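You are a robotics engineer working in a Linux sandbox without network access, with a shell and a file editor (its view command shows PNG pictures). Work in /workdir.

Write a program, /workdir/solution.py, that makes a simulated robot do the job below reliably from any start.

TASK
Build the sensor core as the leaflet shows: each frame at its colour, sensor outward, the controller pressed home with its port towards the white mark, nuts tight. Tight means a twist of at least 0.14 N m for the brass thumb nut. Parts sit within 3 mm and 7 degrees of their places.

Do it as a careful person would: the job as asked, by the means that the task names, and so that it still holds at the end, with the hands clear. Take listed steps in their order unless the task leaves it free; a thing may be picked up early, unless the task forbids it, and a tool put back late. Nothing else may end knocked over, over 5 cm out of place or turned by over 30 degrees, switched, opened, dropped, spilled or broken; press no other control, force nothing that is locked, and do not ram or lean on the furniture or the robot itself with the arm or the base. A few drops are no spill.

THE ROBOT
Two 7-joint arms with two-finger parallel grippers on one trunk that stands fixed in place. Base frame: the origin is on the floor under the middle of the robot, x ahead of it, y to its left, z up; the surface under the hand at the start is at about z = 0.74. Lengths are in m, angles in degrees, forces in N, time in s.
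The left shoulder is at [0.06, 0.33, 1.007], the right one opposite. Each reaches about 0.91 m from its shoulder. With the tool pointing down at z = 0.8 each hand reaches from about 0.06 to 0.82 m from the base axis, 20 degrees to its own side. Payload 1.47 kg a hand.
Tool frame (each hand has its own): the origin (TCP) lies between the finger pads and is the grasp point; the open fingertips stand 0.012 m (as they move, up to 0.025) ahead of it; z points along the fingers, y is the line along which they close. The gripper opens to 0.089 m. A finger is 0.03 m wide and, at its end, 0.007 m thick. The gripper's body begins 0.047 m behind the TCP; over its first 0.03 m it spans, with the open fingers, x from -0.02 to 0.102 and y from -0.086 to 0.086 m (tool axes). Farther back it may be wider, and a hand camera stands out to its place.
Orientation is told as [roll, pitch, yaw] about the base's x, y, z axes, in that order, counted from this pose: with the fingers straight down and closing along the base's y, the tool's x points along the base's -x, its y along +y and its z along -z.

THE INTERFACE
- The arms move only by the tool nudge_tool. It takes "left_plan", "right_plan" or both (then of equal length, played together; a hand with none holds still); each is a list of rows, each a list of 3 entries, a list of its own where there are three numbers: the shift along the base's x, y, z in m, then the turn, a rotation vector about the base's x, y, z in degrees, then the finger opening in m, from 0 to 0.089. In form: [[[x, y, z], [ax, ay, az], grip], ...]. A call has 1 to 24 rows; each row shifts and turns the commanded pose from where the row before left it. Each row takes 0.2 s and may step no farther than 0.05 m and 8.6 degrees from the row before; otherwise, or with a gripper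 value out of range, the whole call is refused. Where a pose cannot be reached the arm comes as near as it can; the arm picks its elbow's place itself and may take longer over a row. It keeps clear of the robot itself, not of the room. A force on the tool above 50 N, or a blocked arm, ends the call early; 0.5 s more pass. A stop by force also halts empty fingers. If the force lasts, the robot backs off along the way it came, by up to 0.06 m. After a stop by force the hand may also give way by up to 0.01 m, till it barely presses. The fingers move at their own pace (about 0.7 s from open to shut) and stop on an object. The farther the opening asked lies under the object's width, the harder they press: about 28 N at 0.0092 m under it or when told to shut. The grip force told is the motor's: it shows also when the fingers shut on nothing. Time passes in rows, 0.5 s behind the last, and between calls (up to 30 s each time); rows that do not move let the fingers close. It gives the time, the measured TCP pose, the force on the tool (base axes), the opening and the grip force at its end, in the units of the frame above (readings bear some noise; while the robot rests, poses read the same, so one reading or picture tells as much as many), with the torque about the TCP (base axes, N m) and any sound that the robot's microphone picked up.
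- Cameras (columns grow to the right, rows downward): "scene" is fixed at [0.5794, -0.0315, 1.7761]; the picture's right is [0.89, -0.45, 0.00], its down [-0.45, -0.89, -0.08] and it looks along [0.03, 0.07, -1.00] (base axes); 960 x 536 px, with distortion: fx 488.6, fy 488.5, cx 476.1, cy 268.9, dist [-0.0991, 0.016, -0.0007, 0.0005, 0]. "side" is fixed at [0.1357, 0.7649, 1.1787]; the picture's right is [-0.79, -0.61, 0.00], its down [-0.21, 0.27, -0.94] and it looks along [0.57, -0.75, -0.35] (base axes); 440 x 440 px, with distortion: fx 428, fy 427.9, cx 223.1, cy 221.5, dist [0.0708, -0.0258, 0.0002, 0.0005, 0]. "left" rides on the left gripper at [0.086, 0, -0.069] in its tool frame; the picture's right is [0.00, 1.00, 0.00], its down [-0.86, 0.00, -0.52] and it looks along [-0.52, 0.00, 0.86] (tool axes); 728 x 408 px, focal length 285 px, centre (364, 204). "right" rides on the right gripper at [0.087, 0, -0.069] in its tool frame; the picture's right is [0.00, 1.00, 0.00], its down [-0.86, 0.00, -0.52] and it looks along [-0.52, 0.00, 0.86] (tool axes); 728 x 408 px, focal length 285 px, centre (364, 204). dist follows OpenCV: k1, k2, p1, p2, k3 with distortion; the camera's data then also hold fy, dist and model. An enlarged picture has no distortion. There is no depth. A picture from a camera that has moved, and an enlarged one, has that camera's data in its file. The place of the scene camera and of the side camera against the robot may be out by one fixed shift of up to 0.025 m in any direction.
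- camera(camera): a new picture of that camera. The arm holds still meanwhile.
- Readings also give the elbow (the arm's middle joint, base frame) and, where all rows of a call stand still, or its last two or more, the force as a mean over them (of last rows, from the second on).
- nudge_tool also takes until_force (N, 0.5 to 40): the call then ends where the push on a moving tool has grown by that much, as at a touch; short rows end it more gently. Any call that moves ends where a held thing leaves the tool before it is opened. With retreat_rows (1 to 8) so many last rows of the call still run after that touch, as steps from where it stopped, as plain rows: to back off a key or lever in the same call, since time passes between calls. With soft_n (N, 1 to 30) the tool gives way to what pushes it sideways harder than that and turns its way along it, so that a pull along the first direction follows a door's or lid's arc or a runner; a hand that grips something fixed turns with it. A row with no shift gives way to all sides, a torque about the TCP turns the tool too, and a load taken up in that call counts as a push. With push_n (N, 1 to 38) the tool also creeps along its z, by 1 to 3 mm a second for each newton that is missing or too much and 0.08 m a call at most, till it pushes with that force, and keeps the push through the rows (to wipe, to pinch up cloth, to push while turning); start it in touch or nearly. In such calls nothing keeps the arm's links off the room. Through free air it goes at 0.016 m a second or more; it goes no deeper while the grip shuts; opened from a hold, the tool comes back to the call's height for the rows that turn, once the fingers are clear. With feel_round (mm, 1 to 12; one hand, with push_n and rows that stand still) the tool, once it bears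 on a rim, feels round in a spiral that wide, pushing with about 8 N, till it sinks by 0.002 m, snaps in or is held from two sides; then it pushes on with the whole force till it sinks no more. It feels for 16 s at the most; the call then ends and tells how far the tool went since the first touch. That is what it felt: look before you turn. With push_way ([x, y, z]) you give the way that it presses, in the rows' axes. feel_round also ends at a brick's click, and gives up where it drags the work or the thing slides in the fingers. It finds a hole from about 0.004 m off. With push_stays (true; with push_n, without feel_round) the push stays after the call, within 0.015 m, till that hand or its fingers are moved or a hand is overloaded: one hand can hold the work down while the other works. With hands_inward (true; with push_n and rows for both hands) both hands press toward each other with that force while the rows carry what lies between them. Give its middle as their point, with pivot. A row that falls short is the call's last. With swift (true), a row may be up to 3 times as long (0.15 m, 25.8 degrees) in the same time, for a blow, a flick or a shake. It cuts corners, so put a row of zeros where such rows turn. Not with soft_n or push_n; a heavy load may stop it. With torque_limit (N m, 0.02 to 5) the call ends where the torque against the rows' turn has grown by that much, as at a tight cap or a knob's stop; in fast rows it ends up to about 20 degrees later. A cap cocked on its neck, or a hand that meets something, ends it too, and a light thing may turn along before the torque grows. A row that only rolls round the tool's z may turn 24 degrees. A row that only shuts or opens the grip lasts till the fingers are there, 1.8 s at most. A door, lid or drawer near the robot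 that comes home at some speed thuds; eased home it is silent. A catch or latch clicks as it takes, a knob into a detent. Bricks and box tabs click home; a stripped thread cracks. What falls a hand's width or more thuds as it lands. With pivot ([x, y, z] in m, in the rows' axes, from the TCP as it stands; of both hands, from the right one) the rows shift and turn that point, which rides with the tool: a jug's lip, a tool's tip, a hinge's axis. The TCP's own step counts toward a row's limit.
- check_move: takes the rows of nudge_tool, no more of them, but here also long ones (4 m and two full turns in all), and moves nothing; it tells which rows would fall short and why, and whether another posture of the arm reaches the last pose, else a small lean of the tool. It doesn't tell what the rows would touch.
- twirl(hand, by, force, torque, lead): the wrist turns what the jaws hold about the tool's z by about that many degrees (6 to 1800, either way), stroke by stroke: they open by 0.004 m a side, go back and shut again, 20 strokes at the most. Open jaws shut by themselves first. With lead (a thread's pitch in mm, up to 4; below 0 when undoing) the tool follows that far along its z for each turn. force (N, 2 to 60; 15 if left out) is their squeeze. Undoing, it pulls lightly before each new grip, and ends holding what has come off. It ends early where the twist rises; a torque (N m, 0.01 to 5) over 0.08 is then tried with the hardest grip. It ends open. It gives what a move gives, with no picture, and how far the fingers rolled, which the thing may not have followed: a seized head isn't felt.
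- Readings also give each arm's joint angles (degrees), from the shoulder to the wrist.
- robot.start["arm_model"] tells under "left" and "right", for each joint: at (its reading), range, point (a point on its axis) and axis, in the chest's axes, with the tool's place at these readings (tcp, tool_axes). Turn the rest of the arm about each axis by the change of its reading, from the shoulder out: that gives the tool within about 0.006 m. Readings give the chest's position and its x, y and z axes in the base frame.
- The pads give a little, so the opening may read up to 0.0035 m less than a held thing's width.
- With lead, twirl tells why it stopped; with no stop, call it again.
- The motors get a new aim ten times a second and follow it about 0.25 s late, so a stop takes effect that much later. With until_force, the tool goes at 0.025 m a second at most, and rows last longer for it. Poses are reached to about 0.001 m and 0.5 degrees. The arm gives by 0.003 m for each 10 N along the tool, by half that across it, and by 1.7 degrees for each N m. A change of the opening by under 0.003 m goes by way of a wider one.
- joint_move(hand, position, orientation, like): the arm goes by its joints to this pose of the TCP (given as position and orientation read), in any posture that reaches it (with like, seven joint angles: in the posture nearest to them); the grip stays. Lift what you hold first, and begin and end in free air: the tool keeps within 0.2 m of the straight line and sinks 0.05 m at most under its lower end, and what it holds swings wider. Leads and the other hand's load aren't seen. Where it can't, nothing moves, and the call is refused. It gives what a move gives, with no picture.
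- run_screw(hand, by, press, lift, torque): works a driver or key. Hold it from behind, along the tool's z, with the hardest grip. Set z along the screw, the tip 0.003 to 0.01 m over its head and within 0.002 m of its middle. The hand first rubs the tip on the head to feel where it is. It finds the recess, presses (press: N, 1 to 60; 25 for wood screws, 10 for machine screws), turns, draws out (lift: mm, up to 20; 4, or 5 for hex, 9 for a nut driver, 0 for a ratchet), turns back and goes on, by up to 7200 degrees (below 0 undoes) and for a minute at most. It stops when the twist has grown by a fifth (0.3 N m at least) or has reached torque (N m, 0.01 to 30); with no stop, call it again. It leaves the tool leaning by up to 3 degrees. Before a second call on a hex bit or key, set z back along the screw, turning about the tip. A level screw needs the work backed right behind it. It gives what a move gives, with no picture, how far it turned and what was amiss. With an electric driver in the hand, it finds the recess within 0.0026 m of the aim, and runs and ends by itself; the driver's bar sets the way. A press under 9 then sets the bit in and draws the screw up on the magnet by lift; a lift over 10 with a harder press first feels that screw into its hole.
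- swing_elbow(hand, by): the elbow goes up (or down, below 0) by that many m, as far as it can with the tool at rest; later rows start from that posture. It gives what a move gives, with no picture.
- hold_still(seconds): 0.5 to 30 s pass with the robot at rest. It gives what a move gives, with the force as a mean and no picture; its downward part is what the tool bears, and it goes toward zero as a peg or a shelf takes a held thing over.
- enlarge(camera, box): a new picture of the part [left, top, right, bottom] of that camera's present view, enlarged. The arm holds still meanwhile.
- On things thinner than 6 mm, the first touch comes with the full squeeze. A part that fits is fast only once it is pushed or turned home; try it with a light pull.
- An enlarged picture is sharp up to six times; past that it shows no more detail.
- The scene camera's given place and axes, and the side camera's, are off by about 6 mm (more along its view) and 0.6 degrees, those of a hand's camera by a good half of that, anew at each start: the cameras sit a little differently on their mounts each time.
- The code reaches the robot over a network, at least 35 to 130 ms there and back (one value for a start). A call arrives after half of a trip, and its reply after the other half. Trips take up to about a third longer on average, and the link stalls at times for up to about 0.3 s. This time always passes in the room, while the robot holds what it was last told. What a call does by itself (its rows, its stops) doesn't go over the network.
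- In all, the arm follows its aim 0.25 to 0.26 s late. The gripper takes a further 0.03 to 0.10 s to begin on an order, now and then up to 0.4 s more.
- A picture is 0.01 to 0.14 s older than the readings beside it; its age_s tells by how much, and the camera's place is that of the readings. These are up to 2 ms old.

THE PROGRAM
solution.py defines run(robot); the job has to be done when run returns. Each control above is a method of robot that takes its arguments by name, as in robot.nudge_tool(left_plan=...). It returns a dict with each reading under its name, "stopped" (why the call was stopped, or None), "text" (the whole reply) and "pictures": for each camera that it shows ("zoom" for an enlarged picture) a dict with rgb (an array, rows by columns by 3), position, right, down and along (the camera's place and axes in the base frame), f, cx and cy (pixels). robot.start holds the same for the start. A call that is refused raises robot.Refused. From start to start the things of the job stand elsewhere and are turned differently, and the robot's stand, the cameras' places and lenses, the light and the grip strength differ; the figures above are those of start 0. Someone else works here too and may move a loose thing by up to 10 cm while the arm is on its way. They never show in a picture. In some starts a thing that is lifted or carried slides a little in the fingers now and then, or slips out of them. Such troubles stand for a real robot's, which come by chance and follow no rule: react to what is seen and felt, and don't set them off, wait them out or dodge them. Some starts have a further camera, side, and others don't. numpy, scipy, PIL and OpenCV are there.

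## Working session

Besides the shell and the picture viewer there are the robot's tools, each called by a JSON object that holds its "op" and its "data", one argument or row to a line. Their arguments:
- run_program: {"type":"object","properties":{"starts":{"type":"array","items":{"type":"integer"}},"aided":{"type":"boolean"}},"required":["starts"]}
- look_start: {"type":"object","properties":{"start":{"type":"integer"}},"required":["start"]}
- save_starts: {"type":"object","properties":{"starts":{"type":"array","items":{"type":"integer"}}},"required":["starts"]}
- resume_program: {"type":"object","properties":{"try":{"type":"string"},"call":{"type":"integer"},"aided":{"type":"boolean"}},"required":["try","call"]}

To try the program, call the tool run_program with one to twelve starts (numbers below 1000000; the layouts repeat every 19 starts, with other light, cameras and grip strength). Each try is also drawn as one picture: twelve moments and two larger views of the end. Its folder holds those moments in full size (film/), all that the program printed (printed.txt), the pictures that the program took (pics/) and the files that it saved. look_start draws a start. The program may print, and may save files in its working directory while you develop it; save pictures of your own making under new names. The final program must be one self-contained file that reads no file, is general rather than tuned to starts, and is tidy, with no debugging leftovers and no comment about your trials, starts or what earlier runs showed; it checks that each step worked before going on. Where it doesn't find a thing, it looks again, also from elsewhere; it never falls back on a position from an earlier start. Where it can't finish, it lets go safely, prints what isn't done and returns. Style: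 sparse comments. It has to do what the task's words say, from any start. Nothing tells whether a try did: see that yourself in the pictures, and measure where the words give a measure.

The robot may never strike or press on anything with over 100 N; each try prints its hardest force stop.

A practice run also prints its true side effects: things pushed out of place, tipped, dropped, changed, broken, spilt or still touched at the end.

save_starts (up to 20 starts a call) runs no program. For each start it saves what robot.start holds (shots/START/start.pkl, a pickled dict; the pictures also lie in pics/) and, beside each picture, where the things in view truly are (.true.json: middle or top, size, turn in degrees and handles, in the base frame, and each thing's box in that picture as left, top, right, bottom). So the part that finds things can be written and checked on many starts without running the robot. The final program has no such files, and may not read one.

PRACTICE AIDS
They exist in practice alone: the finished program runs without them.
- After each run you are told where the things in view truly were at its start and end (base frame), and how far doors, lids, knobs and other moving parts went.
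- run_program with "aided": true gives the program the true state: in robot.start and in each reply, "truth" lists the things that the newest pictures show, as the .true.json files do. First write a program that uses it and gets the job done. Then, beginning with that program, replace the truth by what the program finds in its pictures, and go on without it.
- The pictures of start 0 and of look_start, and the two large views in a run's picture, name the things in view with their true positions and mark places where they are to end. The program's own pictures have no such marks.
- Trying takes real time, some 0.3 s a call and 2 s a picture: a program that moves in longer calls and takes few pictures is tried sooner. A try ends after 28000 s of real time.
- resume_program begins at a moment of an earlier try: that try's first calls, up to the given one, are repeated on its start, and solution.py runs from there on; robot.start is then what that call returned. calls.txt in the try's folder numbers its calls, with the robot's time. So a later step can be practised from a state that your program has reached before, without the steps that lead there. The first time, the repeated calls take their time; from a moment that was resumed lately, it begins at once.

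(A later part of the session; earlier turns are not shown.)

```bash
cd /workdir && ls && wc -l src/*.py dbg.py && cat mk && cat src/a_geom.py src/b_models.py
```

```text
__pycache__
cal0.py
calL3.pkl
calR3.pkl
calx.pkl
dbg.py
dev.py
lib0.py
meas.py
mk
mkx
mont.py
mounts3.pkl
ortho.py
parts3.pkl
pics
pz.py
r3.pkl
runs
shots
solution.py
src
start0
t1.py
t10.py
t11.py
t2.py
t3.py
t4.py
t5.py
t6.py
t7.py
t8.py
t9.py
truth.py
v
x1.py
x2.py
x3.py
x4.py
x5.py
  236 src/a_geom.py
  200 src/b_models.py
  296 src/c_vision.py
  194 src/d_arm.py
  153 src/e_kinds.py
  269 src/f_bench.py
  238 src/g_hands.py
  248 src/h_build.py
   56 dbg.py
 1890 total
#!/bin/bash
# ./mk: development build; ./mk final: the clean program
cd /workdir
if [ "$1" = final ]; then cat src/[a-y]_*.py | grep -v '#dbg' > solution.py
else cat src/[a-y]_*.py dbg.py $1 > solution.py; fi
python3 -m py_compile solution.py && python3 -m pyflakes solution.py 2>/dev/null | head
"""Builds the sensor core: finds each part by its edges, picks it up and seats it."""
from dataclasses import dataclass
from functools import cached_property, lru_cache
from itertools import permutations, product

import cv2
import numpy as np
from scipy.spatial.transform import Rotation

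MM = 1e-3
TABLE = 0.74
EX, EY, EZ = np.eye(3)
DOWN = np.diag([-1.0, 1.0, -1.0])


class Trouble(Exception):
    """A move did not work; it is worth another try."""


class Lost(Exception):
    """The job cannot go on."""


# ---------------------------------------------------------------- geometry

def rot(vector):
    return Rotation.from_rotvec(np.asarray(vector, float), degrees=True).as_matrix()


def rotvec(R):
    return Rotation.from_matrix(R).as_rotvec(degrees=True)


def rz(angle):
    return rot(EZ * angle)


def pose(R=None, p=(0, 0, 0)):
    T = np.eye(4)
    if R is not None:
        T[:3, :3] = R
    T[:3, 3] = p
    return T


def at(x=0.0, y=0.0, z=0.0, yaw=0.0):
    """A pose from millimetres and a heading."""
    return pose(rz(yaw), np.array([x, y, z]) * MM)


def inv(T):
    return pose(T[:3, :3].T, -T[:3, :3].T @ T[:3, 3])


def apply(T, points):
    return np.asarray(points) @ T[:3, :3].T + T[:3, 3]


def shifted(T, shift):
    return pose(T[:3, :3], T[:3, 3] + shift)


def lifted(T, height):
    return shifted(T, EZ * height)


def turned(T, vector, about):
    R = rot(vector)
    return pose(R @ T[:3, :3], about + R @ (T[:3, 3] - about))


def unit(v):
    return v / np.maximum(np.linalg.norm(v, axis=-1, keepdims=True), 1e-12)


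def norm(v):
    return float(np.linalg.norm(v))


def wrap(angle, period=360.0):
    return (angle + period / 2) % period - period / 2


def heading(v):
    return float(np.degrees(np.arctan2(v[1], v[0])))


def towards(angle):
    return rz(angle)[:, 0]


def between(a, b):
    return float(np.degrees(np.arccos(np.clip(unit(a) @ unit(b), -1, 1))))


def rect(x0, x1, y0, y1, radius=0.0):
    if not radius:
        return np.array([[x0, y0], [x1, y0], [x1, y1], [x0, y1]], float)
    centres = rect(x0 + radius, x1 - radius, y0 + radius, y1 - radius)
    return np.array([c + radius * towards(180 + 90 * k + a)[:2]
                     for k, c in enumerate(centres) for a in (0, 30, 60, 90)])


def circle(x, y, radius):
    n = int(np.clip(radius * 3, 12, 48))
    return np.array([(x, y) + radius / np.cos(np.pi / n) * towards(360 * k / n)[:2] for k in range(n)])


def quarters(points):
    return [np.asarray(points, float) @ rz(90 * k)[:2, :2].T for k in range(4)]


def sides(polygon):
    return zip(polygon, np.roll(polygon, -1, 0))


class Shape:
    """The edges that show in a picture and the convex solids that hide or block, built in mm."""

    def __init__(self, step=2.0):
        self.step, self.rows, self.solids, self.marks = step, [], [], []

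    def edge(self, a, b, face, other=None, smooth=False):
        a, b = np.array(a, float), np.array(b, float)
        count = max(1, int(norm(b - a) / self.step + 0.37))
        for k in range(count):
            point = (a + (b - a) * (k + 0.5) / count) * MM
            self.rows.append([*point, *unit(b - a), *face, *(face if other is None else other), smooth])

    def paint(self, polygon, z, face=EZ, closed=True):
        for a, b in list(sides(polygon))[:None if closed else -1]:
            self.edge([*a, z], [*b, z], face)

    def mark(self, colour, spots, z):
        self.marks += [(colour, np.array([x, y, z + 0.4]) * MM) for x, y in spots]

    def walls(self, polygon, z0, z1, rims="oo", hole=False, closed=True):
        """Edges of an anticlockwise outline drawn out from z0 to z1.

        The lower and the upper rim each count always (a), only as the outline (o) or never (-).
        """
        along = unit(np.roll(polygon, -1, 0) - polygon)
        out = np.c_[along[:, 1], -along[:, 0], np.zeros(len(polygon))] * (-1 if hole else 1)
        for k, (a, b) in enumerate(list(sides(polygon))[:None if closed else -1]):
            for kind, z, face in zip(rims, (z0, z1), (-EZ, EZ)):
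                if kind != "-":
                    self.edge([*a, z], [*b, z], face, out[k], kind == "o")
            if not hole and z1 - z0 > 4:
                self.edge([*a, z0], [*a, z1], out[k - 1], out[k], True)

    def rolled(self, x, y, radius, z, up):
        """Outlines of the four rounded edges round a box's top or bottom."""
        for k, (reach, half) in enumerate(((x, y), (y, x)) * 2):
            R = rz(90 * k)
            for a in range(0, 91, 15):
                point, first, second = (rot(-EY * up * b)[:, 0] for b in (a, max(a - 7.5, 0), min(a + 7.5, 90)))
                middle = [reach, 0, z] + radius * point
                self.edge(R @ (middle - EY * half), R @ (middle + EY * half), R @ first, R @ second, True)

    def solid(self, polygon, z0, z1):
        polygon = polygon[::max(1, len(polygon) // 12)]
        along = unit(np.roll(polygon, -1, 0) - polygon)
        out = np.c_[along[:, 1], -along[:, 0], np.zeros(len(polygon))]
        limits = np.r_[(out[:, :2] * polygon).sum(1), z1, -z0]
        corners = np.array([[*p, z] for p in polygon for z in (z0, z1)])
        self.solids.append((np.vstack([out, EZ, -EZ]), limits * MM, corners * MM))

    def prism(self, polygon, z0, z1, rims="oo"):
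        self.walls(polygon, z0, z1, rims)
        self.solid(polygon, z0, z1)

    @cached_property
    def table(self):
        return np.array(self.rows)

    @cached_property
    def corners(self):
        return np.vstack([s[2] for s in self.solids])

    @cached_property
    def middle(self):
        return (self.corners.min(0) + self.corners.max(0)) / 2

    @cached_property
    def radius(self):
        return np.linalg.norm(self.corners - self.middle, axis=1).max()

    @cached_property
    def skin(self):
        """Points over the solids' surfaces."""
        points = []
        for _, _, corners in self.solids:
            low, high = corners[::2], corners[1::2]
            ring = np.vstack([np.linspace(a, b, int(norm(b - a) / 0.004) + 1, endpoint=False)
                              for a, b in sides(low)])
            height = high[0, 2] - low[0, 2]
            points += [ring + EZ * h for h in np.linspace(0, height, int(height / 0.005) + 2)]
            core = (ring[::2] + ring.mean(0)) / 2
            points += [core, core + EZ * height]
        return np.vstack(points)

    def hides(self, points, eye, margin):
        hidden = np.zeros(len(points), bool)
        if not (np.linalg.norm(np.cross(unit(points - eye), self.middle - eye), axis=1) < self.radius + margin).any():
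            return hidden
        for normals, limits, _ in self.solids:
            room = limits + margin - points @ normals.T
            rate = (eye - points) @ normals.T
            t = room / np.where(np.abs(rate) < 1e-9, 1e-9, rate)
            enter = np.where(rate <= -1e-9, t, 0).max(1)
            leave = np.where(rate > -1e-9, t, 1).min(1)
            hidden |= np.maximum(enter, 0) < leave
        return hidden

    def gap(self, points):
        """About how far the nearest of the points is from the solids."""
        return min((points @ normals.T - limits).max(1).min() for normals, limits, _ in self.solids)

    def seen(self, T, eye, hiders=(), most=700):
        """Edge points in sight from the eye, with their directions, in the base frame."""
        rows = self.table
        local = apply(inv(T), eye)
        ray = unit(local - rows[:, :3])
        first, second = (ray * rows[:, 6:9]).sum(1) > 0.02, (ray * rows[:, 9:12]).sum(1) > 0.02
        keep = np.where(rows[:, 12] > 0, first ^ second, first | second)
        rows = rows[keep & (np.abs((ray * rows[:, 3:6]).sum(1)) < 0.96)]
        if len(rows) > most:
            rows = rows[np.linspace(0, len(rows) - 1, most).astype(int)]
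        rows = rows[~self.hides(rows[:, :3], local, -0.25 * MM)]
        points, along = apply(T, rows[:, :3]), rows[:, 3:6] @ T[:3, :3].T
        for shape, where in hiders:
            back = inv(where)
            free = ~shape.hides(apply(back, points), apply(back, eye), 0.3 * MM)
            points, along = points[free], along[free]
        return points, along


# ---------------------------------------------------------------- the parts, in mm

PLATE, ROD, ROD_TIP, SUPPORT, POST = 8.5, 47.0, 106.0, 40.3, 84.0
SIDES = {"yellow": 0, "green": 90, "blue": 180, "red": 270}


def base_shape():
    s = Shape(2.5)
    s.solid(rect(-62, 62, -62, 62), 0, PLATE - 0.2)
    for strip in quarters([[59.9, 29.9], [51.3, 29.9], [51.3, -29.9], [59.9, -29.9]]):
        s.paint(strip, PLATE, closed=False)
    for colour, spots in zip(SIDES, quarters([[56.5, -22], [56.5, 0], [56.5, 22]])):
        s.mark(colour, spots, PLATE)
    for x, y in quarters([ROD, ROD]):
        s.prism(circle(x, y, 2.8), PLATE, 93, "--")
        s.prism(circle(x, y, 3.0), 94, ROD_TIP - 2, "--")
    s.walls(rect(-32.2, 32.2, -33.7, -4.3), PLATE, PLATE + 3.3, hole=True)
    s.walls(np.array([[-35, -19], [-35, -36], [35, -36], [35, -19]]), PLATE, PLATE + 3.3, closed=False)
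    s.walls(circle(0, 19.5, 18.25), PLATE, PLATE + 3.3, hole=True)
    s.walls(circle(0, 19.5, 20.3), PLATE, PLATE + 3.3)
    for x, y in ((38.5, 11), (-38.5, 0)):
        s.prism(rect(x - 3.4, x + 3.4, -17.9, 17.9), PLATE, SUPPORT, "-a")
        s.prism(circle(x, y, 1.9), SUPPORT, 46, "--")
    for bracket in quarters([[40.1, 60.4], [40.1, 56.6], [56.6, 56.6], [56.6, 40.1], [60.4, 40.1]]):
        s.walls(bracket, PLATE, PLATE + 3.9, closed=False)
    return s


def battery_shape():
    s = Shape()
    s.prism(rect(-31.2, 31.2, -13.7, 13.7, 3.2), 2.7, 13.6, "--")
    s.solid(rect(-28.5, 28.5, -11, 11), 0, 16.3)
    s.rolled(28.5, 11, 2.7, 13.6, 1)
    s.rolled(28.5, 11, 2.7, 2.7, -1)
    s.paint(rect(7.5, 26.6, -10.7, 10.7), 16.3)
    s.mark("orange", [*rect(-24, -12, -7, 7), *rect(-6, 2, -7, 7)], 16.3)
    s.mark("orange", [*rect(-20, 20, -12.6, 12.6), (-30, 0)], 15.5)
    s.mark("not orange", rect(12, 22, -6, 6), 16.3)
    s.mark("not orange", [*rect(-18, 18, -23, 23), (-41, 0), (41, 0)], 8)
    return s


def motor_shape():
    s = Shape(1.5)
    s.prism(circle(0, 0, 17.4), 0, 18)
    s.solid(rect(-12.5, 12.5, -12.5, 12.5), 22.6, 24.2)
    for i in (-1, 1):
        s.prism(rect(*sorted((i * 7.3, i * 13.1)), -5.05, 5.05), 24.2, 27.6, "-a")
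        s.paint(circle(0, i * 9.6, 3.2), 24.7)
        s.mark("not dark", [(i * 10.2, -2), (i * 10.2, 2)], 27.6)
        for j in (-1, 1):
            ear = [(i * 11.9, j * 11.5) + 4.7 * towards(heading((i, j)) + a)[:2] for a in range(-90, 91, 20)]
            s.paint(np.array(ear), 24.2, closed=False)
            s.solid(circle(i * 11.9, j * 11.5, 4.6), 22.6, 24.2)
    s.mark("dark", [*rect(-8, 8, -10, 10), *rect(-3, 3, -3, 3)], 24.2)
    s.mark("dark", quarters([15, 0]), 18)
    s.mark("not dark", quarters([26, 0]) + quarters([20, 20]), 12)
    return s


def deck_shape():
    s = Shape()
    s.prism(rect(-43, 43, -22, 22, 2), 0, 1.6, "-a")
    s.paint(circle(38.6, 11, 2.35), 1.6)
    s.paint(circle(-38.6, 0, 2.35), 1.6)
    s.paint(np.array([[42.3, 5.6], [28.3, 5.6], [28.3, -20.4], [42.3, -20.4]]), 1.6, closed=False)
    s.prism(rect(-20, 20, 11, 14.5), 1.6, 10.1)
    s.prism(rect(-20, 20, -14.5, -11), 1.6, 10.1)
    s.mark("green", [*rect(-37, -28, -15, 15), (-33, 8), (-33, -8), (0, 0), (31, 17), (-12, 19), (12, -19)], 1.6)
    s.mark("not green", rect(32, 38, -15, 0), 1.6)
    s.mark("not green", [*rect(-25, 25, -30, 30), (-51, 0), (51, 0)], 1.6)
    return s


def controller_shape():
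    s = Shape(1.5)
    s.prism(rect(-25.9, 25.9, -14.55, 14.55, 2), 8, 9.6)
    s.prism(rect(-18.5, -1.15, -7.85, 7.85), 9.6, 12.7, "-a")
    s.prism(rect(20.4, 26.4, -3.9, 3.9), 9.6, 12.2, "-a")
    for i in (-1, 1):
        s.solid(rect(-19, 19, i * 12.7 - 1.2, i * 12.7 + 1.2), 0, 8)
        for j in (-1, 1):
            s.paint(circle(i * 23.2, j * 11.85, 1.4), 9.6)
    s.mark("dark", [*rect(3, 10, -8, 8), *rect(-22.5, 15, -5, 5), (6, 0), (12, 0)], 9.6)
    s.mark("not dark", rect(-14, -6, -4, 4), 12.7)
    s.mark("not dark", [*rect(-15, 15, -23, 23), (-34, 0), (34, 0)], 5)
    return s


def post_shape():
    s = Shape(1.2)
    s.solid(rect(-8.9, 8.9, -8.9, 8.9), 0, POST)
    for z, face in ((POST, EZ), (0, -EZ)):
        s.paint(circle(0, 0, 3.3), z, face)
        for notch in quarters([[8.9, -1.5], [4.9, -1.5], [4.9, 1.5], [8.9, 1.5]]):
            s.paint(notch, z, face, closed=False)
        for k, i in product(range(4), (-1, 1)):
            R = rz(90 * k)
            s.edge(R @ [8.9, i * 1.8, z], R @ [8.9, i * 8.1, z], face, R @ EX)
    s.step = 3.5
    s.walls(rect(-8.9, 8.9, -8.9, 8.9, 0.8), 0, POST, "--")
    for z in (8, 30, 54, 76):
        s.mark("dark", quarters([9.4, 0]), z)
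    s.mark("not dark", quarters([21, 0]), -2)
    s.mark("not dark", quarters([21, 0]), POST + 2)
    return s


def frame_shape(colour):
    """Lies in the xy plane, its top towards y and its sensor towards z."""
    s = Shape(2.5)
    s.walls(np.vstack(quarters([[41.5, -26.5], [41.5, 26.5]])), -1, 1, "aa")
    corner = [[41.5, 26.5], [26.5, 41.5], [25.5, 33.2], [33.2, 25.5]]
    for block in [*quarters(rect(33.2, 41.5, -26.5, 26.5)), *quarters(corner), rect(-14.9, 14.9, -11.9, 11.9)]:
        s.solid(block, -1, 1)
    for z, face in ((1, EZ), (-1, -EZ)):
        for line in ([[33.2, -22], [33.2, 22]], [[19.65, 16], [27.65, 24]], [[16, 19.65], [24, 27.65]]):
            for copy in quarters(line):
                s.paint(copy, z, face, closed=False)
        for i in (-1, 1):
            s.edge([i * 14.9, -10, z], [i * 14.9, 10, z], face)
            s.edge([-9, i * 11.9, z], [9, i * 11.9, z], face)
        s.mark(colour, np.vstack(quarters([[37.3, -18], [37.3, 18]])), z * 1.4 - 0.4)
    s.mark(colour, rect(-7, 7, -4, 4), -1.8)
    s.mark("not " + colour, rect(-7, 7, -4, 4), 2.7)
    s.step = 1.5
    s.prism(rect(-12.7, 12.7, -8.7, 8.7, 2.5), 1, 2.7, "-a")
    return s


def top_shape():
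    s = Shape(2.5)
    for line in ([[51.5, -34], [51.5, 34]], [[42.7, -32], [42.7, 32]], [[56.9, 39], [56.9, 54.9]],
                 [[54.9, 56.9], [39, 56.9]], [[22.7, 19], [37.7, 34]], [[19, 22.7], [34, 37.7]]):
        for copy in quarters(line):
            s.paint(copy, 3, closed=False)
    for x, y in quarters([ROD, ROD]):
        s.paint(circle(x, y, 3.55), 3)
    for block in quarters(rect(42.7, 51.5, -37, 37)) + quarters(rect(37, 56.9, 37, 56.9)):
        s.solid(block, 0, 3)
    s.prism(circle(0, 0, 21.8), 3, 5.8)
    s.prism(circle(0, 0, 11), 5.8, 29.1, "-o")
    s.mark("dark", quarters([17, 0]) + quarters([12, 12]), 5.8)
    s.mark("dark", quarters([5, 5]), 29.1)
    s.mark("not dark", quarters([33, 0]) + quarters([24, 24]), 3)
    return s


def nut_shape():
    s = Shape(1.5)
    s.prism(circle(0, 0, 11), 3.3, 12.2)
    s.prism(circle(0, 0, 7), 0, 2.7, "a-")
    s.paint(circle(0, 0, 3.65), 12.8)
    s.paint(circle(0, 0, 3.65), 0, -EZ)
    s.mark("brass", quarters([8, 0]) + quarters([5, 5]), 12.8)
    s.mark("brass", quarters([9, 0]) + quarters([6.5, 6.5]), 2.4)
    s.mark("not brass", quarters([18, 0]) + quarters([13, 13]), 7)
    return s


def stand_shape():
    s = Shape(4)
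    s.prism(rect(-52, 52, -96, 96), 0, 8, "oa")
    for y in (-72, -24, 24, 72):
        s.prism(circle(-24, y, 2.4), 8, 14, "--")
        s.mark("dark", [(24, y)], 30)
        s.mark("dark", [(24, y)], 80)
    s.mark("beige", [(x, y) for x in (-45, -2, 45) for y in (-89, -48, 0, 48, 89)], 8)
    s.mark("not beige", [*rect(-64, 64, -60, 60), *rect(-30, 30, -108, 108)], 4)
    return s


def rack_shape():
    s = Shape(4)
    s.prism(rect(-49, 49, -88, 88), 0, 21.5, "aa")
    s.mark("beige", [(x, y) for x in (-43, 43) for y in (-82, -44, 0, 44, 82)], 21.5)
    s.mark("not beige", [*rect(-66, 66, -60, 60), *rect(-30, 30, -105, 105)], 10)
    for y in (-67, -23, 21, 65):
        s.mark("vivid", [(-15, y), (15, y)], 83)
    return s


@lru_cache
def hand_shape(gap):
    """The gripper in its tool frame, open by a whole number of millimetres."""
    s, inner, tip = Shape(), gap / 2, fingertip(gap * MM) / MM
    for i in (-1, 1):
        for half, thick, back, front in ((15, 6.5, 10, 0), (15, 12.5, 41, 10), (9, 21, 65, 36)):
            s.solid(rect(-half, half, *sorted((i * inner, i * (inner + thick)))), tip - back, tip - front)
    s.solid(rect(-8, 8, -54 - 0.4 * gap, 54 + 0.4 * gap), -77, -37)
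    s.solid(rect(-21, 21, -46, 46), -77, -47)
    s.solid(rect(-40, 40, -50, 50, 20), -200, -77)
    s.solid(rect(20, 106, -16, 16), -115, -66)
    return s


def fingertip(gap):
    """How far the fingertips stand ahead of the TCP."""
    return np.interp(gap / MM, (30, 45, 60, 75, 89), (25, 23.5, 21, 17, 12)) * MM
```

```bash
cd /workdir && cat src/c_vision.py src/d_arm.py
```

```text
# ---------------------------------------------------------------- seeing

# hue, its spread, and the depths of colour at which it begins to count and counts in full
HUES = {"red": (28, 22, 0.2, 0.45), "orange": (49, 18, 0.12, 0.3), "yellow": (75, 18, 0.22, 0.45),
        "brass": (81, 23, 0.16, 0.33), "beige": (69, 40, 0.035, 0.075), "green": (160, 47, 0.12, 0.3),
        "blue": (-113, 45, 0.1, 0.3)}


def sample(image, u):
    u = np.ascontiguousarray(u - 0.5, np.float32)
    return cv2.remap(image, u.reshape(-1, u.shape[-2], 2), None, cv2.INTER_LINEAR,
                     borderMode=cv2.BORDER_REPLICATE).reshape(*u.shape[:-1], -1)


def tones(rgb):
    """Lightness and two colour opponents on a log scale, so that shade leaves the colours be."""
    r, g, b = np.moveaxis(np.log(rgb.astype(np.float32) + 16), -1, 0)
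    return np.stack([(r + g + b) / 3, r - g, (r + g) / 2 - b], -1)


def ramp(x, low, high):
    return np.clip((x - low) / (high - low), 0, 1)


def likeness(colour, tone, grey):
    """From 0 to 1: how well the tones go by that name, where the table has that grey."""
    light, a, b = np.moveaxis(tone - grey, -1, 0)
    depth = np.hypot(a, b)
    if colour == "dark":
        return ramp(-light, 0.5, 0.95) * ramp(-depth, -0.8, -0.55)
    if colour == "vivid":
        return ramp(depth, 0.14, 0.3)
    hue, width, low, high = HUES[colour]
    like = ramp(depth, low, high) * np.exp(-(wrap(np.degrees(np.arctan2(b, a)) - hue) / width) ** 4)
    if colour == "beige":
        return like * ramp(-depth, -0.4, -0.25)
    if colour == "brass":
        glare = ramp(tone[..., 0] + tone[..., 2] / 3, 5.5, 5.56) * ramp(light, 0.05, 0.15)
        return np.maximum(like, 0.85 * glare)
    return like


def slopes(image, blur):
    image = cv2.GaussianBlur(image, (0, 0), blur)
    return [cv2.Sobel(image, cv2.CV_32F, *order, scale=1 / 8) for order in ((1, 0), (0, 1))]


class View:
    """A picture with its camera's pose; hiders are the shapes known to stand in the way."""

    def __init__(self, picture, camera, hiders=()):
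        self.rgb, self.f = picture["rgb"], picture["f"]
        self.centre = np.array([picture["cx"], picture["cy"]])
        self.size = np.array(self.rgb.shape[1::-1])
        self.camera, self.hiders, self.levels = camera, list(hiders), {}

    @property
    def eye(self):
        return self.camera[:3, 3]

    @cached_property
    def tones(self):
        return tones(self.rgb)

    @cached_property
    def slopes(self):
        return slopes(self.tones, 0.9)

    def project(self, points):
        local = (points - self.eye) @ self.camera[:3, :3]
        return self.centre + self.f * local[..., :2] / np.maximum(local[..., 2:], 1e-3)

    def inside(self, u, border=4):
        return ((u > border) & (u < self.size - border)).all(-1)

    @cached_property
    def grey(self):
        line = np.linspace(0, 1, 40)
        u = self.project(np.array([[0.3 + 0.5 * a, b - 0.5, TABLE] for a in line for b in line]))
        if self.inside(u).sum() < 200:
            u = np.array(list(product(line, line))) * self.size
        tone = sample(self.tones, u[self.inside(u)][None])[0]
        return np.median(tone[tone[:, 0] >= np.percentile(tone[:, 0], 25)], 0)

    def colours(self, shape, T, hiders=()):
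        """For each of the shape's colour marks in sight: whether it should show, and how well it does."""
        points = apply(T, np.array([p for _, p in shape.marks]))
        u = self.project(points)
        seen = self.inside(u)
        for other, where in [(shape, T), *self.hiders, *hiders]:
            seen &= ~other.hides(apply(inv(where), points), apply(inv(where), self.eye), 0)
        tone = sample(self.tones, u[None] + np.array([[-0.7, -0.7], [0.7, 0.7]])[:, None]).mean(0)
        return [(" " not in name, likeness(name.split()[-1], t, self.grey))
                for (name, _), t, ok in zip(shape.marks, tone, seen) if ok]

    def outline(self, shape, T, hiders=(), most=700):
        """Visible edge points, their pixels and normals, and the pixels' motion per metre."""
        points, along = shape.seen(T, self.eye, [*self.hiders, *hiders], most)
        u = self.project(points)
        keep = self.inside(u)
        points, along, u = points[keep], along[keep], u[keep]
        motion = np.stack([self.project(points + e * 1e-5) - u for e in np.eye(3)], -1) * 1e5
        tangent = unit(np.einsum("nij,nj->ni", motion, along))
        return points, u, np.c_[-tangent[:, 1], tangent[:, 0]], motion

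    def match(self, shape, T, reach, hiders=()):
        """For each edge point: its place, its normal, the offset to the picture's edge and a weight."""
        points, u, normal, motion = self.outline(shape, T, hiders)
        if len(points) < 3:
            return np.zeros((0, 3)), np.zeros((0, 3)), np.zeros(0), np.zeros(0)
        pull = np.einsum("ni,nij->nj", normal, motion)
        scale = np.linalg.norm(pull, axis=1)
        span = max(reach * np.median(scale), 1.5)
        steps = np.arange(-np.ceil(span) - 1, np.ceil(span) + 1.1, 0.5)
        tangent = np.c_[normal[:, 1], -normal[:, 0]]
        spots = (u[:, None, None] + steps[:, None] * normal[:, None, None]
                 + np.array([-1.5, 0, 1.5])[:, None, None] * tangent[:, None, None])
        across = sum(sample(g, spots).mean(1) * normal[:, k, None, None] for k, g in enumerate(self.slopes))
        aside = sum(sample(g, spots[:, 1]) * tangent[:, k, None, None] for k, g in enumerate(self.slopes))
        strength = np.linalg.norm(across, axis=-1)
        left, here, right = strength[:, :-2], strength[:, 1:-1], strength[:, 2:]
        peak = (here >= left) & (here > right) & (here > 1.7 * np.linalg.norm(aside, axis=-1)[:, 1:-1])
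        merit = peak * np.sqrt(here) * np.exp(-(steps[1:-1] / span) ** 2)
        pick = np.arange(len(u)), merit.argmax(1)
        bend = np.minimum(left[pick] - 2 * here[pick] + right[pick], -1e-9)
        offset = steps[1:-1][pick[1]] + 0.25 * np.clip((left[pick] - right[pick]) / bend, -1, 1)
        weight = peak[pick] * here[pick] ** 2 / (here[pick] ** 2 + 0.025 ** 2)
        return points, pull / scale[:, None], offset / scale, weight

    def grain(self, shrink):
        """Edge directions as doubled angles, in a picture made smaller."""
        shrink = 1.25 ** max(0, round(np.log(shrink) / np.log(1.25)))
        if shrink not in self.levels:
            small = cv2.resize(self.tones, None, fx=1 / shrink, fy=1 / shrink, interpolation=cv2.INTER_AREA)
            gx, gy = slopes(small, 0.7)
            xx, xy, yy = (gx * gx).sum(-1), (gx * gy).sum(-1), (gy * gy).sum(-1)
            field = np.stack([xx - yy, 2 * xy], -1) / (xx + yy + 0.04 ** 2)[..., None]
            self.levels[shrink] = cv2.GaussianBlur(field, (0, 0), 0.6)
        return self.levels[shrink], shrink


def sweep(shape, poses, views, shifts, step, hiders=(), keep=4):
    """The best few of all the poses under all the shifts, with their scores."""
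    scores = np.zeros((len(poses), len(shifts)))
    for k, T in enumerate(poses):
        count = 0
        for view in views:
            points, u, normal, motion = view.outline(shape, T, hiders, 220)
            if len(points) < 3:
                continue
            field, shrink = view.grain(0.8 * step * view.f / norm(apply(T, shape.middle) - view.eye))
            spots = (u + (shifts @ motion.reshape(-1, 3).T).reshape(len(shifts), -1, 2)) / shrink
            doubled = np.c_[normal[:, 0] ** 2 - normal[:, 1] ** 2, 2 * normal[:, 0] * normal[:, 1]]
            scores[k] += sample(field, spots).reshape(len(shifts), -1) @ doubled.ravel()
            count += len(points)
        scores[k] /= count + 10
    found = []
    for index in np.argsort(-scores, axis=None)[:60 * keep]:
        k, j = divmod(index, len(shifts))
        T = shifted(poses[k], shifts[j])
        if all(np.abs(apply(T, shape.corners) - apply(other, shape.corners)).max() > 3 * step for _, other in found):
            found.append((scores[k, j], T))
            if len(found) == keep:
                break
    return found


def tint(shape, T, views, hiders=()):
    """Near 1 where the colours are as they should be, near 0 where they are not."""
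    marks = np.array([m for view in views for m in view.colours(shape, T, hiders)], float).reshape(-1, 2)
    wanted, like = marks.T
    return (wanted @ like) / (wanted.sum() + 0.3) - ((1 - wanted) @ like) / ((1 - wanted).sum() + 1)


def spots(shape, rest, headings, view, centre, span, keep, step=0.003):
    """The poses within span of the centre at which the picture's colours suit the shape best."""
    border = int((shape.radius + 0.03) / step)
    nx, ny = (np.asarray(span) / step * np.ones(2)).astype(int)
    x, y = np.meshgrid(*(c + np.arange(-n - border, n + border + 1) * step for c, n in zip(centre, (nx, ny))),
                       indexing="ij")
    blurred = cv2.GaussianBlur(view.tones, (0, 0), 0.3 * step * view.f / (view.eye[2] - TABLE))

    @lru_cache
    def plan_view(colour, level):
        u = view.project(np.stack([x, y, np.full_like(x, TABLE + level * step)], -1))
        return (likeness(colour, sample(blurred, u), view.grey) * view.inside(u)).astype(np.float32)

    marks = [(name, apply(rest, p)) for name, p in shape.marks
             if not shape.hides(p[None], apply(inv(rest), 10 * EZ), 0)[0] or " " not in name]
    wanted = np.array([" " not in name for name, _ in marks])
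    weights = np.where(wanted, 1 / wanted.sum(), -1 / max(1, (~wanted).sum()))
    scores = np.zeros((len(headings), 2 * nx + 1, 2 * ny + 1), np.float32)
    for score, angle in zip(scores, headings):
        R = rz(angle)
        for (name, point), weight in zip(marks, weights):
            i, j, level = np.round(R @ point / step).astype(int) + (border, border, 0)
            score += weight * plan_view(name.split()[-1], level)[i:i + 2 * nx + 1, j:j + 2 * ny + 1]
    best, found = scores.max(0), []
    while len(found) < keep and best.max() > 0.15:
        i, j = np.unravel_index(best.argmax(), best.shape)
        place = x[i + border, j + border], y[i + border, j + border], TABLE
        found.append((best[i, j], pose(rz(headings[scores[:, i, j].argmax()]), place) @ rest))
        best[max(0, i - 5):i + 6, max(0, j - 5):j + 6] = 0
    return found


def stitched(pictures, camera):
    """One view out of several enlargements from the same place."""
    f = np.median([p["f"] for p in pictures])
    boxes = [(np.array([[0, 0], p["rgb"].shape[1::-1]]) - (p["cx"], p["cy"])) * f / p["f"] for p in pictures]
    low = np.min(boxes, (0, 1))
    size = tuple((np.max(boxes, (0, 1)) - low).astype(int))
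    whole = np.zeros((*size[::-1], 3), np.uint8) + np.median(pictures[0]["rgb"], (0, 1)).astype(np.uint8)
    for p, box in sorted(zip(pictures, boxes), key=lambda pair: pair[0]["f"]):
        scale = f / p["f"]
        warp = np.c_[np.eye(2) * scale, box[0] - low + (scale - 1) / 2]
        cv2.warpAffine(p["rgb"], warp, size, whole, borderMode=cv2.BORDER_TRANSPARENT)
    return View({"rgb": whole, "f": f, "cx": -low[0], "cy": -low[1]}, camera)


def grid(span, step, first=EX, second=EY):
    line = np.arange(-round(span / step), round(span / step) + 1) * step
    return np.array([a * first + b * second for a in line for b in line if np.hypot(a, b) <= span * 1.1])


def robust_solve(J, offset, weight, reach, stiffness, drift):
    """One weighted least-squares step, held back by a prior from which the estimate is `drift` away."""
    x = np.zeros(J.shape[1])
    for _ in range(5):
        w = weight / (1 + ((offset - J @ x) / max(0.35 * reach, 0.12 * MM)) ** 2) / (0.5 * MM) ** 2
        x = np.linalg.solve((J.T * w) @ J + np.diag(stiffness), (J.T * w) @ offset - stiffness * drift)
    return x


def twist_rows(points, normals, about, axes):
    return np.c_[normals @ axes, np.radians(np.cross(points - about, normals)) @ axes]


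def twisted(T, x, about, axes):
    return shifted(turned(T, axes @ x[3:], about), axes @ x[:3])


def agreement(shape, T, views, hiders=()):
    """The share of the shape's visible edges that the pictures show where they should be."""
    hits = count = 0
    for view in views:
        _, _, offset, weight = view.match(shape, T, 0.5 * MM, hiders)
        pixel = norm(apply(T, shape.middle) - view.eye) / view.f
        hits += (weight * np.exp(-(offset / max(0.4 * MM, 1.3 * pixel)) ** 2)).sum()
        count += len(weight)
    return hits / (count + 5)


def fit(shape, T, views, play, axes=np.eye(3), about=None, hiders=(), reaches=(1.6, 1.0, 0.6, 0.4)):
    """Pulls a pose onto the pictures' edges; play is its spread in mm and degrees along the axes."""
    about = apply(T, shape.middle) if about is None else about
    stiffness = 1 / (np.array(play, float) * [MM, MM, MM, 1, 1, 1]) ** 2
    x, now = np.zeros(6), T
    for reach in np.array(reaches) * MM:
        points, normals, offset, weight = map(np.concatenate, zip(*(v.match(shape, now, reach, hiders) for v in views)))
        J = twist_rows(points, normals, about + axes @ x[:3], axes)
        x = x + robust_solve(J, offset, weight, reach, stiffness, x)
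        now = twisted(T, x, about, axes)
    return agreement(shape, now, views, hiders), now


def sighting(shape, T, view):
    """Matches for a level thing that one picture shows up to 25 mm from where it was expected."""
    middle = apply(T, shape.middle)
    poses = [turned(T, EZ * angle, middle) for angle in (-3, 0, 3)]
    found = sweep(shape, poses, [view], grid(0.025, 0.002), 0.002, keep=3)
    _, there = max((fit(shape, P, [view], (5, 5, 5, 1, 1, 5)) for _, P in found), key=lambda f: f[0])
    points = np.repeat(apply(T, shape.corners), 2, 0)
    normals = unit(np.cross(points - view.eye, np.tile(view.camera[:3, :2].T, (len(shape.corners), 1))))
    offset = ((apply(there @ inv(T), points) - points) * normals).sum(1)
    return points, normals, offset, np.ones(len(offset))


def calibrate(shape, T, views):
    """Finds the hand camera's offset on its mount from several views of one level thing."""
    stiffness = 1 / np.array([0.02, 0.02, 2e-5, 0.003, 0.003, 10, 0.005, 0.005, 0.005, 0.6, 0.6, 0.6]) ** 2
    given, about = [v.camera for v in views], apply(T, shape.middle)
    x, now = np.zeros(12), T
    for reach in np.array([6, 2.5, 1.5, 1.0, 0.6, 0.4, 0.4]) * MM:
        rows = []
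        for view in views:
            points, normals, offset, weight = sighting(shape, T, view) if now is T else view.match(shape, now, reach)
            rows.append(np.c_[twist_rows(points, normals, about, np.eye(3)),
                              -twist_rows(points, normals, view.eye, view.camera[:3, :3]), offset, weight])
        rows = np.vstack(rows)
        x = x + robust_solve(rows[:, :12], rows[:, 12], rows[:, 13], reach, stiffness, x)
        now, mount = twisted(T, x[:6], about, np.eye(3)), pose(rot(x[9:]), x[6:9])
        for view, camera in zip(views, given):
            view.camera = camera @ mount
    return mount, now

# ---------------------------------------------------------------- the arms

LENS = np.array([0.0866, 0, -0.0693])
LENS_AXES = np.array([[0, -0.8563, -0.5165], [1, 0, 0], [0, -0.5165, 0.8563]])
OPEN = 0.089


def tool(p, yaw, lean=(0, 0, 0)):
    return pose(rot(lean) @ rz(yaw) @ DOWN, p)


def split(T):
    """A tool pose's lean from straight down, as a rotation vector, and its yaw."""
    lean = unit(np.cross(-EZ, T[:3, 2])) * between(-EZ, T[:3, 2])
    return lean, heading(rot(-lean) @ T[:3, 1]) - 90


def footprint(T):
    """Where the tool and its camera stand over the table."""
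    return apply(T, [-0.1 * EZ, LENS])[:, :2]


def stance(point, azimuth, distance, slant=20.0, off_axis=20.0, aside=0.0):
    """The tool pose whose camera sees the point from that azimuth, at that slant from the vertical."""
    R = rz(azimuth + 180) @ rot(EY * (off_axis - slant)) @ DOWN
    return pose(R, point - R @ (LENS + distance * rot(-EY * off_axis) @ rot(EX * aside) @ EZ))


def zoom_box(pixels, size):
    """A box of the picture's proportions round the pixels."""
    low, high = np.clip(pixels.min(0), 0, size), np.clip(pixels.max(0), 0, size)
    half = size * np.clip(((high - low + 8) / size).max(), 1 / 6, 1) / 2
    middle = np.clip((low + high) / 2, half, size - half)
    return [int(round(v)) for v in (*(middle - half), *(middle + half))]


def camera_pose(picture):
    u, _, vt = np.linalg.svd(np.array([picture["right"], picture["down"], picture["along"]]).T)
    return pose(u @ vt, picture["position"])


HOMES = {1: tool((0.27, 0.46, 1.02), 70), -1: tool((0.31, -0.32, 1.02), -38)}


class Arm:
    def __init__(self, robot, readings, name):
        self.robot, self.readings, self.name = robot, readings, name
        self.side = 1 if name == "left" else -1
        self.shoulder = np.array([0.06, 0.33 * self.side, 1.007])
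        self.grip, self.aim, self.mount = min(self.gap, OPEN), self.T, np.eye(4)
        self.lens = robot.start["pictures"][name]
        self.load = self.held = self.pinch = None
        self.wall = -0.49
        self.home, self.avoid = HOMES[self.side], footprint(HOMES[-self.side])

    def read(self, what):
        return np.array(self.readings[f"{self.name}_{what}"], float)

    @property
    def T(self):
        R = Rotation.from_euler("xyz", self.read("orientation"), degrees=True).as_matrix()
        return pose(R @ DOWN, self.read("position"))

    @property
    def gap(self):
        return float(self.read("finger_gap"))

    @property
    def force(self):
        return self.read("ft_force")

    @property
    def holds(self):
        return self.gap > max(0.0006, self.pinch.width * MM - 0.005)

    def call(self, control, **arguments):
        reply = getattr(self.robot, control)(**arguments)
        self.readings.update(reply)
        return reply

    def wrist(self, T):
        """How far the wrist is wound, from 0 to 360; at both ends the camera faces the shoulder."""
        return (self.side * (split(T)[1] - heading(T[:3, 3] - self.shoulder)) + 10) % 360 - 10

    def stretch(self, T):
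        d = T[:3, 3] - 0.247 * T[:3, 2] - self.shoulder
        axial = d @ T[:3, 2]
        return np.hypot(axial, norm(d - axial * T[:3, 2]) - 0.076)

    def elbow(self, T):
        """Where the elbow is for a pose, if it stands as high as it can."""
        d = T[:3, 3] - 0.247 * T[:3, 2] - self.shoulder
        d = d - 0.076 * unit(d - (d @ T[:3, 2]) * T[:3, 2])
        rise = np.degrees(np.arccos(np.clip((norm(d) ** 2 - 0.0345) / (0.595 * norm(d)), -1, 1)))
        return self.shoulder + 0.2975 * rot(unit(np.cross(d, EZ)) * rise) @ unit(d)

    def fold(self, T, swivel=3.0):
        """Goes to a pose by the joints, with the elbow up and turned inward by that much."""
        azimuth = -self.side * heading(T[:3, 3] - 0.247 * T[:3, 2] - self.shoulder)
        orientation = Rotation.from_matrix(T[:3, :3] @ DOWN).as_euler("xyz", degrees=True)
        like = [azimuth - swivel, 0, swivel, 110, 0, 70, self.wrist(T) - 180]
        try:
            reply = self.call("joint_move", hand=self.name, position=T[:3, 3].tolist(),
                              orientation=orientation.tolist(), like=like)
        except self.robot.Refused as why:
            note("refused", why)  #dbg
            return False
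        self.aim = self.T if reply["stopped"] else T
        return not reply["stopped"]

    def tuck(self, goal):
        """Turns the elbow upright again where it has drifted, and sooner near the wall."""
        if abs(self.read("joint angles")[2] - 3) > (7 if self.elbow(goal)[1] < -0.3 else 22):
            self.fold(self.aim)

    def line(self, start, goal, step):
        """Poses from start to goal, turning the way round that the wrist can go."""
        (lean0, yaw0), (lean1, yaw1) = split(start), split(goal)
        swing = wrap(heading(goal[:3, 3] - self.shoulder) - heading(start[:3, 3] - self.shoulder))
        turn = self.side * (self.wrist(goal) - self.wrist(start)) + swing
        shift = goal[:3, 3] - start[:3, 3]
        count = int(max(norm(shift) / step, (norm(lean1 - lean0) + abs(turn)) / 7.5)) + 1
        return [tool(start[:3, 3] + shift * s, yaw0 + turn * s, lean0 + (lean1 - lean0) * s)
                for s in np.arange(1, count + 1) / count]

    def rows(self, start, poses):
        return [[(b[:3, 3] - a[:3, 3]).tolist(), rotvec(b[:3, :3] @ a[:3, :3].T).tolist(), self.grip]
                for a, b in zip([start, *poses], poses)]

    def play(self, rows, **options):
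        for k in range(0, len(rows), 24):
            reply = self.call("nudge_tool", **{f"{self.name}_plan": rows[k:k + 24]}, **options)
            if reply["stopped"]:
                note("stop", self.name, reply["stopped"], self.force)  #dbg
                self.aim = self.T
                break
            for shift, turn, _ in rows[k:k + 24]:
                self.aim = pose(rot(turn) @ self.aim[:3, :3], self.aim[:3, 3] + shift)
        return reply["stopped"]

    def move(self, *goals, step=0.04, **options):
        poses = [self.aim]
        for goal in goals:
            poses += self.line(poses[-1], goal, step)
        return self.play(self.rows(poses[0], poses[1:]), **options)

    def miss(self, goal, point):
        """The shift of a point in the tool frame, and the turn, that are left to reach the goal."""
        return apply(goal, point) - apply(self.T, point), rotvec(goal[:3, :3] @ self.T[:3, :3].T)

    def steer(self, shift, turn, point, count=1, **options):
        """Shifts that point and turns about it; turns finer than the arm can make are left out."""
        turn = np.clip(np.where(np.abs(turn) > 0.3, 0.8 * turn, 0), -5, 5)
        lever = self.T[:3, :3] @ point
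        shift = shift + lever - rot(turn) @ lever
        count = max(count, int(norm(shift) / 0.02) + 1)
        return self.play([[(shift / count).tolist(), (turn / count).tolist(), self.grip]] * count, **options)

    def settle(self, goal, point=np.zeros(3), within=0.7 * MM):
        for _ in range(6):
            shift, turn = self.miss(goal, point)
            if np.abs(shift).max() < within and np.abs(turn).max() < 0.45:
                return
            self.steer(0.8 * shift, turn, point)

    def fingers(self, opening):
        self.grip = float(np.clip(opening, 0, OPEN))
        self.play(self.rows(self.aim, [self.aim]))

    @property
    def hand(self):
        return hand_shape(round(self.gap / MM)), self.T

    def reaches(self, T):
        return (self.stretch(T) < 0.638 and 25 < self.wrist(T) < 318
                and norm((T[:3, 3] - 0.247 * T[:3, 2] - self.shoulder)[:2]) > 0.2
                and min(self.elbow(T)[1] - 0.13, apply(T, hand_shape(89).corners)[:, 1].min() - 0.02) > self.wall
                and (np.linalg.norm(footprint(T)[:, None] - self.avoid, axis=-1) > [[0.21, 0.18], [0.18, 0.15]]).all())

    def view(self, points=None):
        """A picture from the hand's camera, enlarged round the points if there are any."""
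        self.call("hold_still", seconds=0.5)
        if points is None:
            picture = self.robot.camera(camera=self.name)["pictures"][self.name]
        else:
            whole = View(self.lens, self.T @ pose(LENS_AXES, LENS) @ self.mount)
            box = zoom_box(whole.project(points), whole.size)
            picture = self.robot.enlarge(camera=self.name, box=box)["pictures"]["zoom"]
        axes = camera_pose(picture)[:3, :3]
        camera = pose(axes, self.T[:3, 3] + axes @ LENS_AXES.T @ LENS)
        fingers = Shape()
        fingers.solids = self.hand[0].solids[:6]
        return View(picture, camera @ self.mount, [(fingers, self.T)])
```

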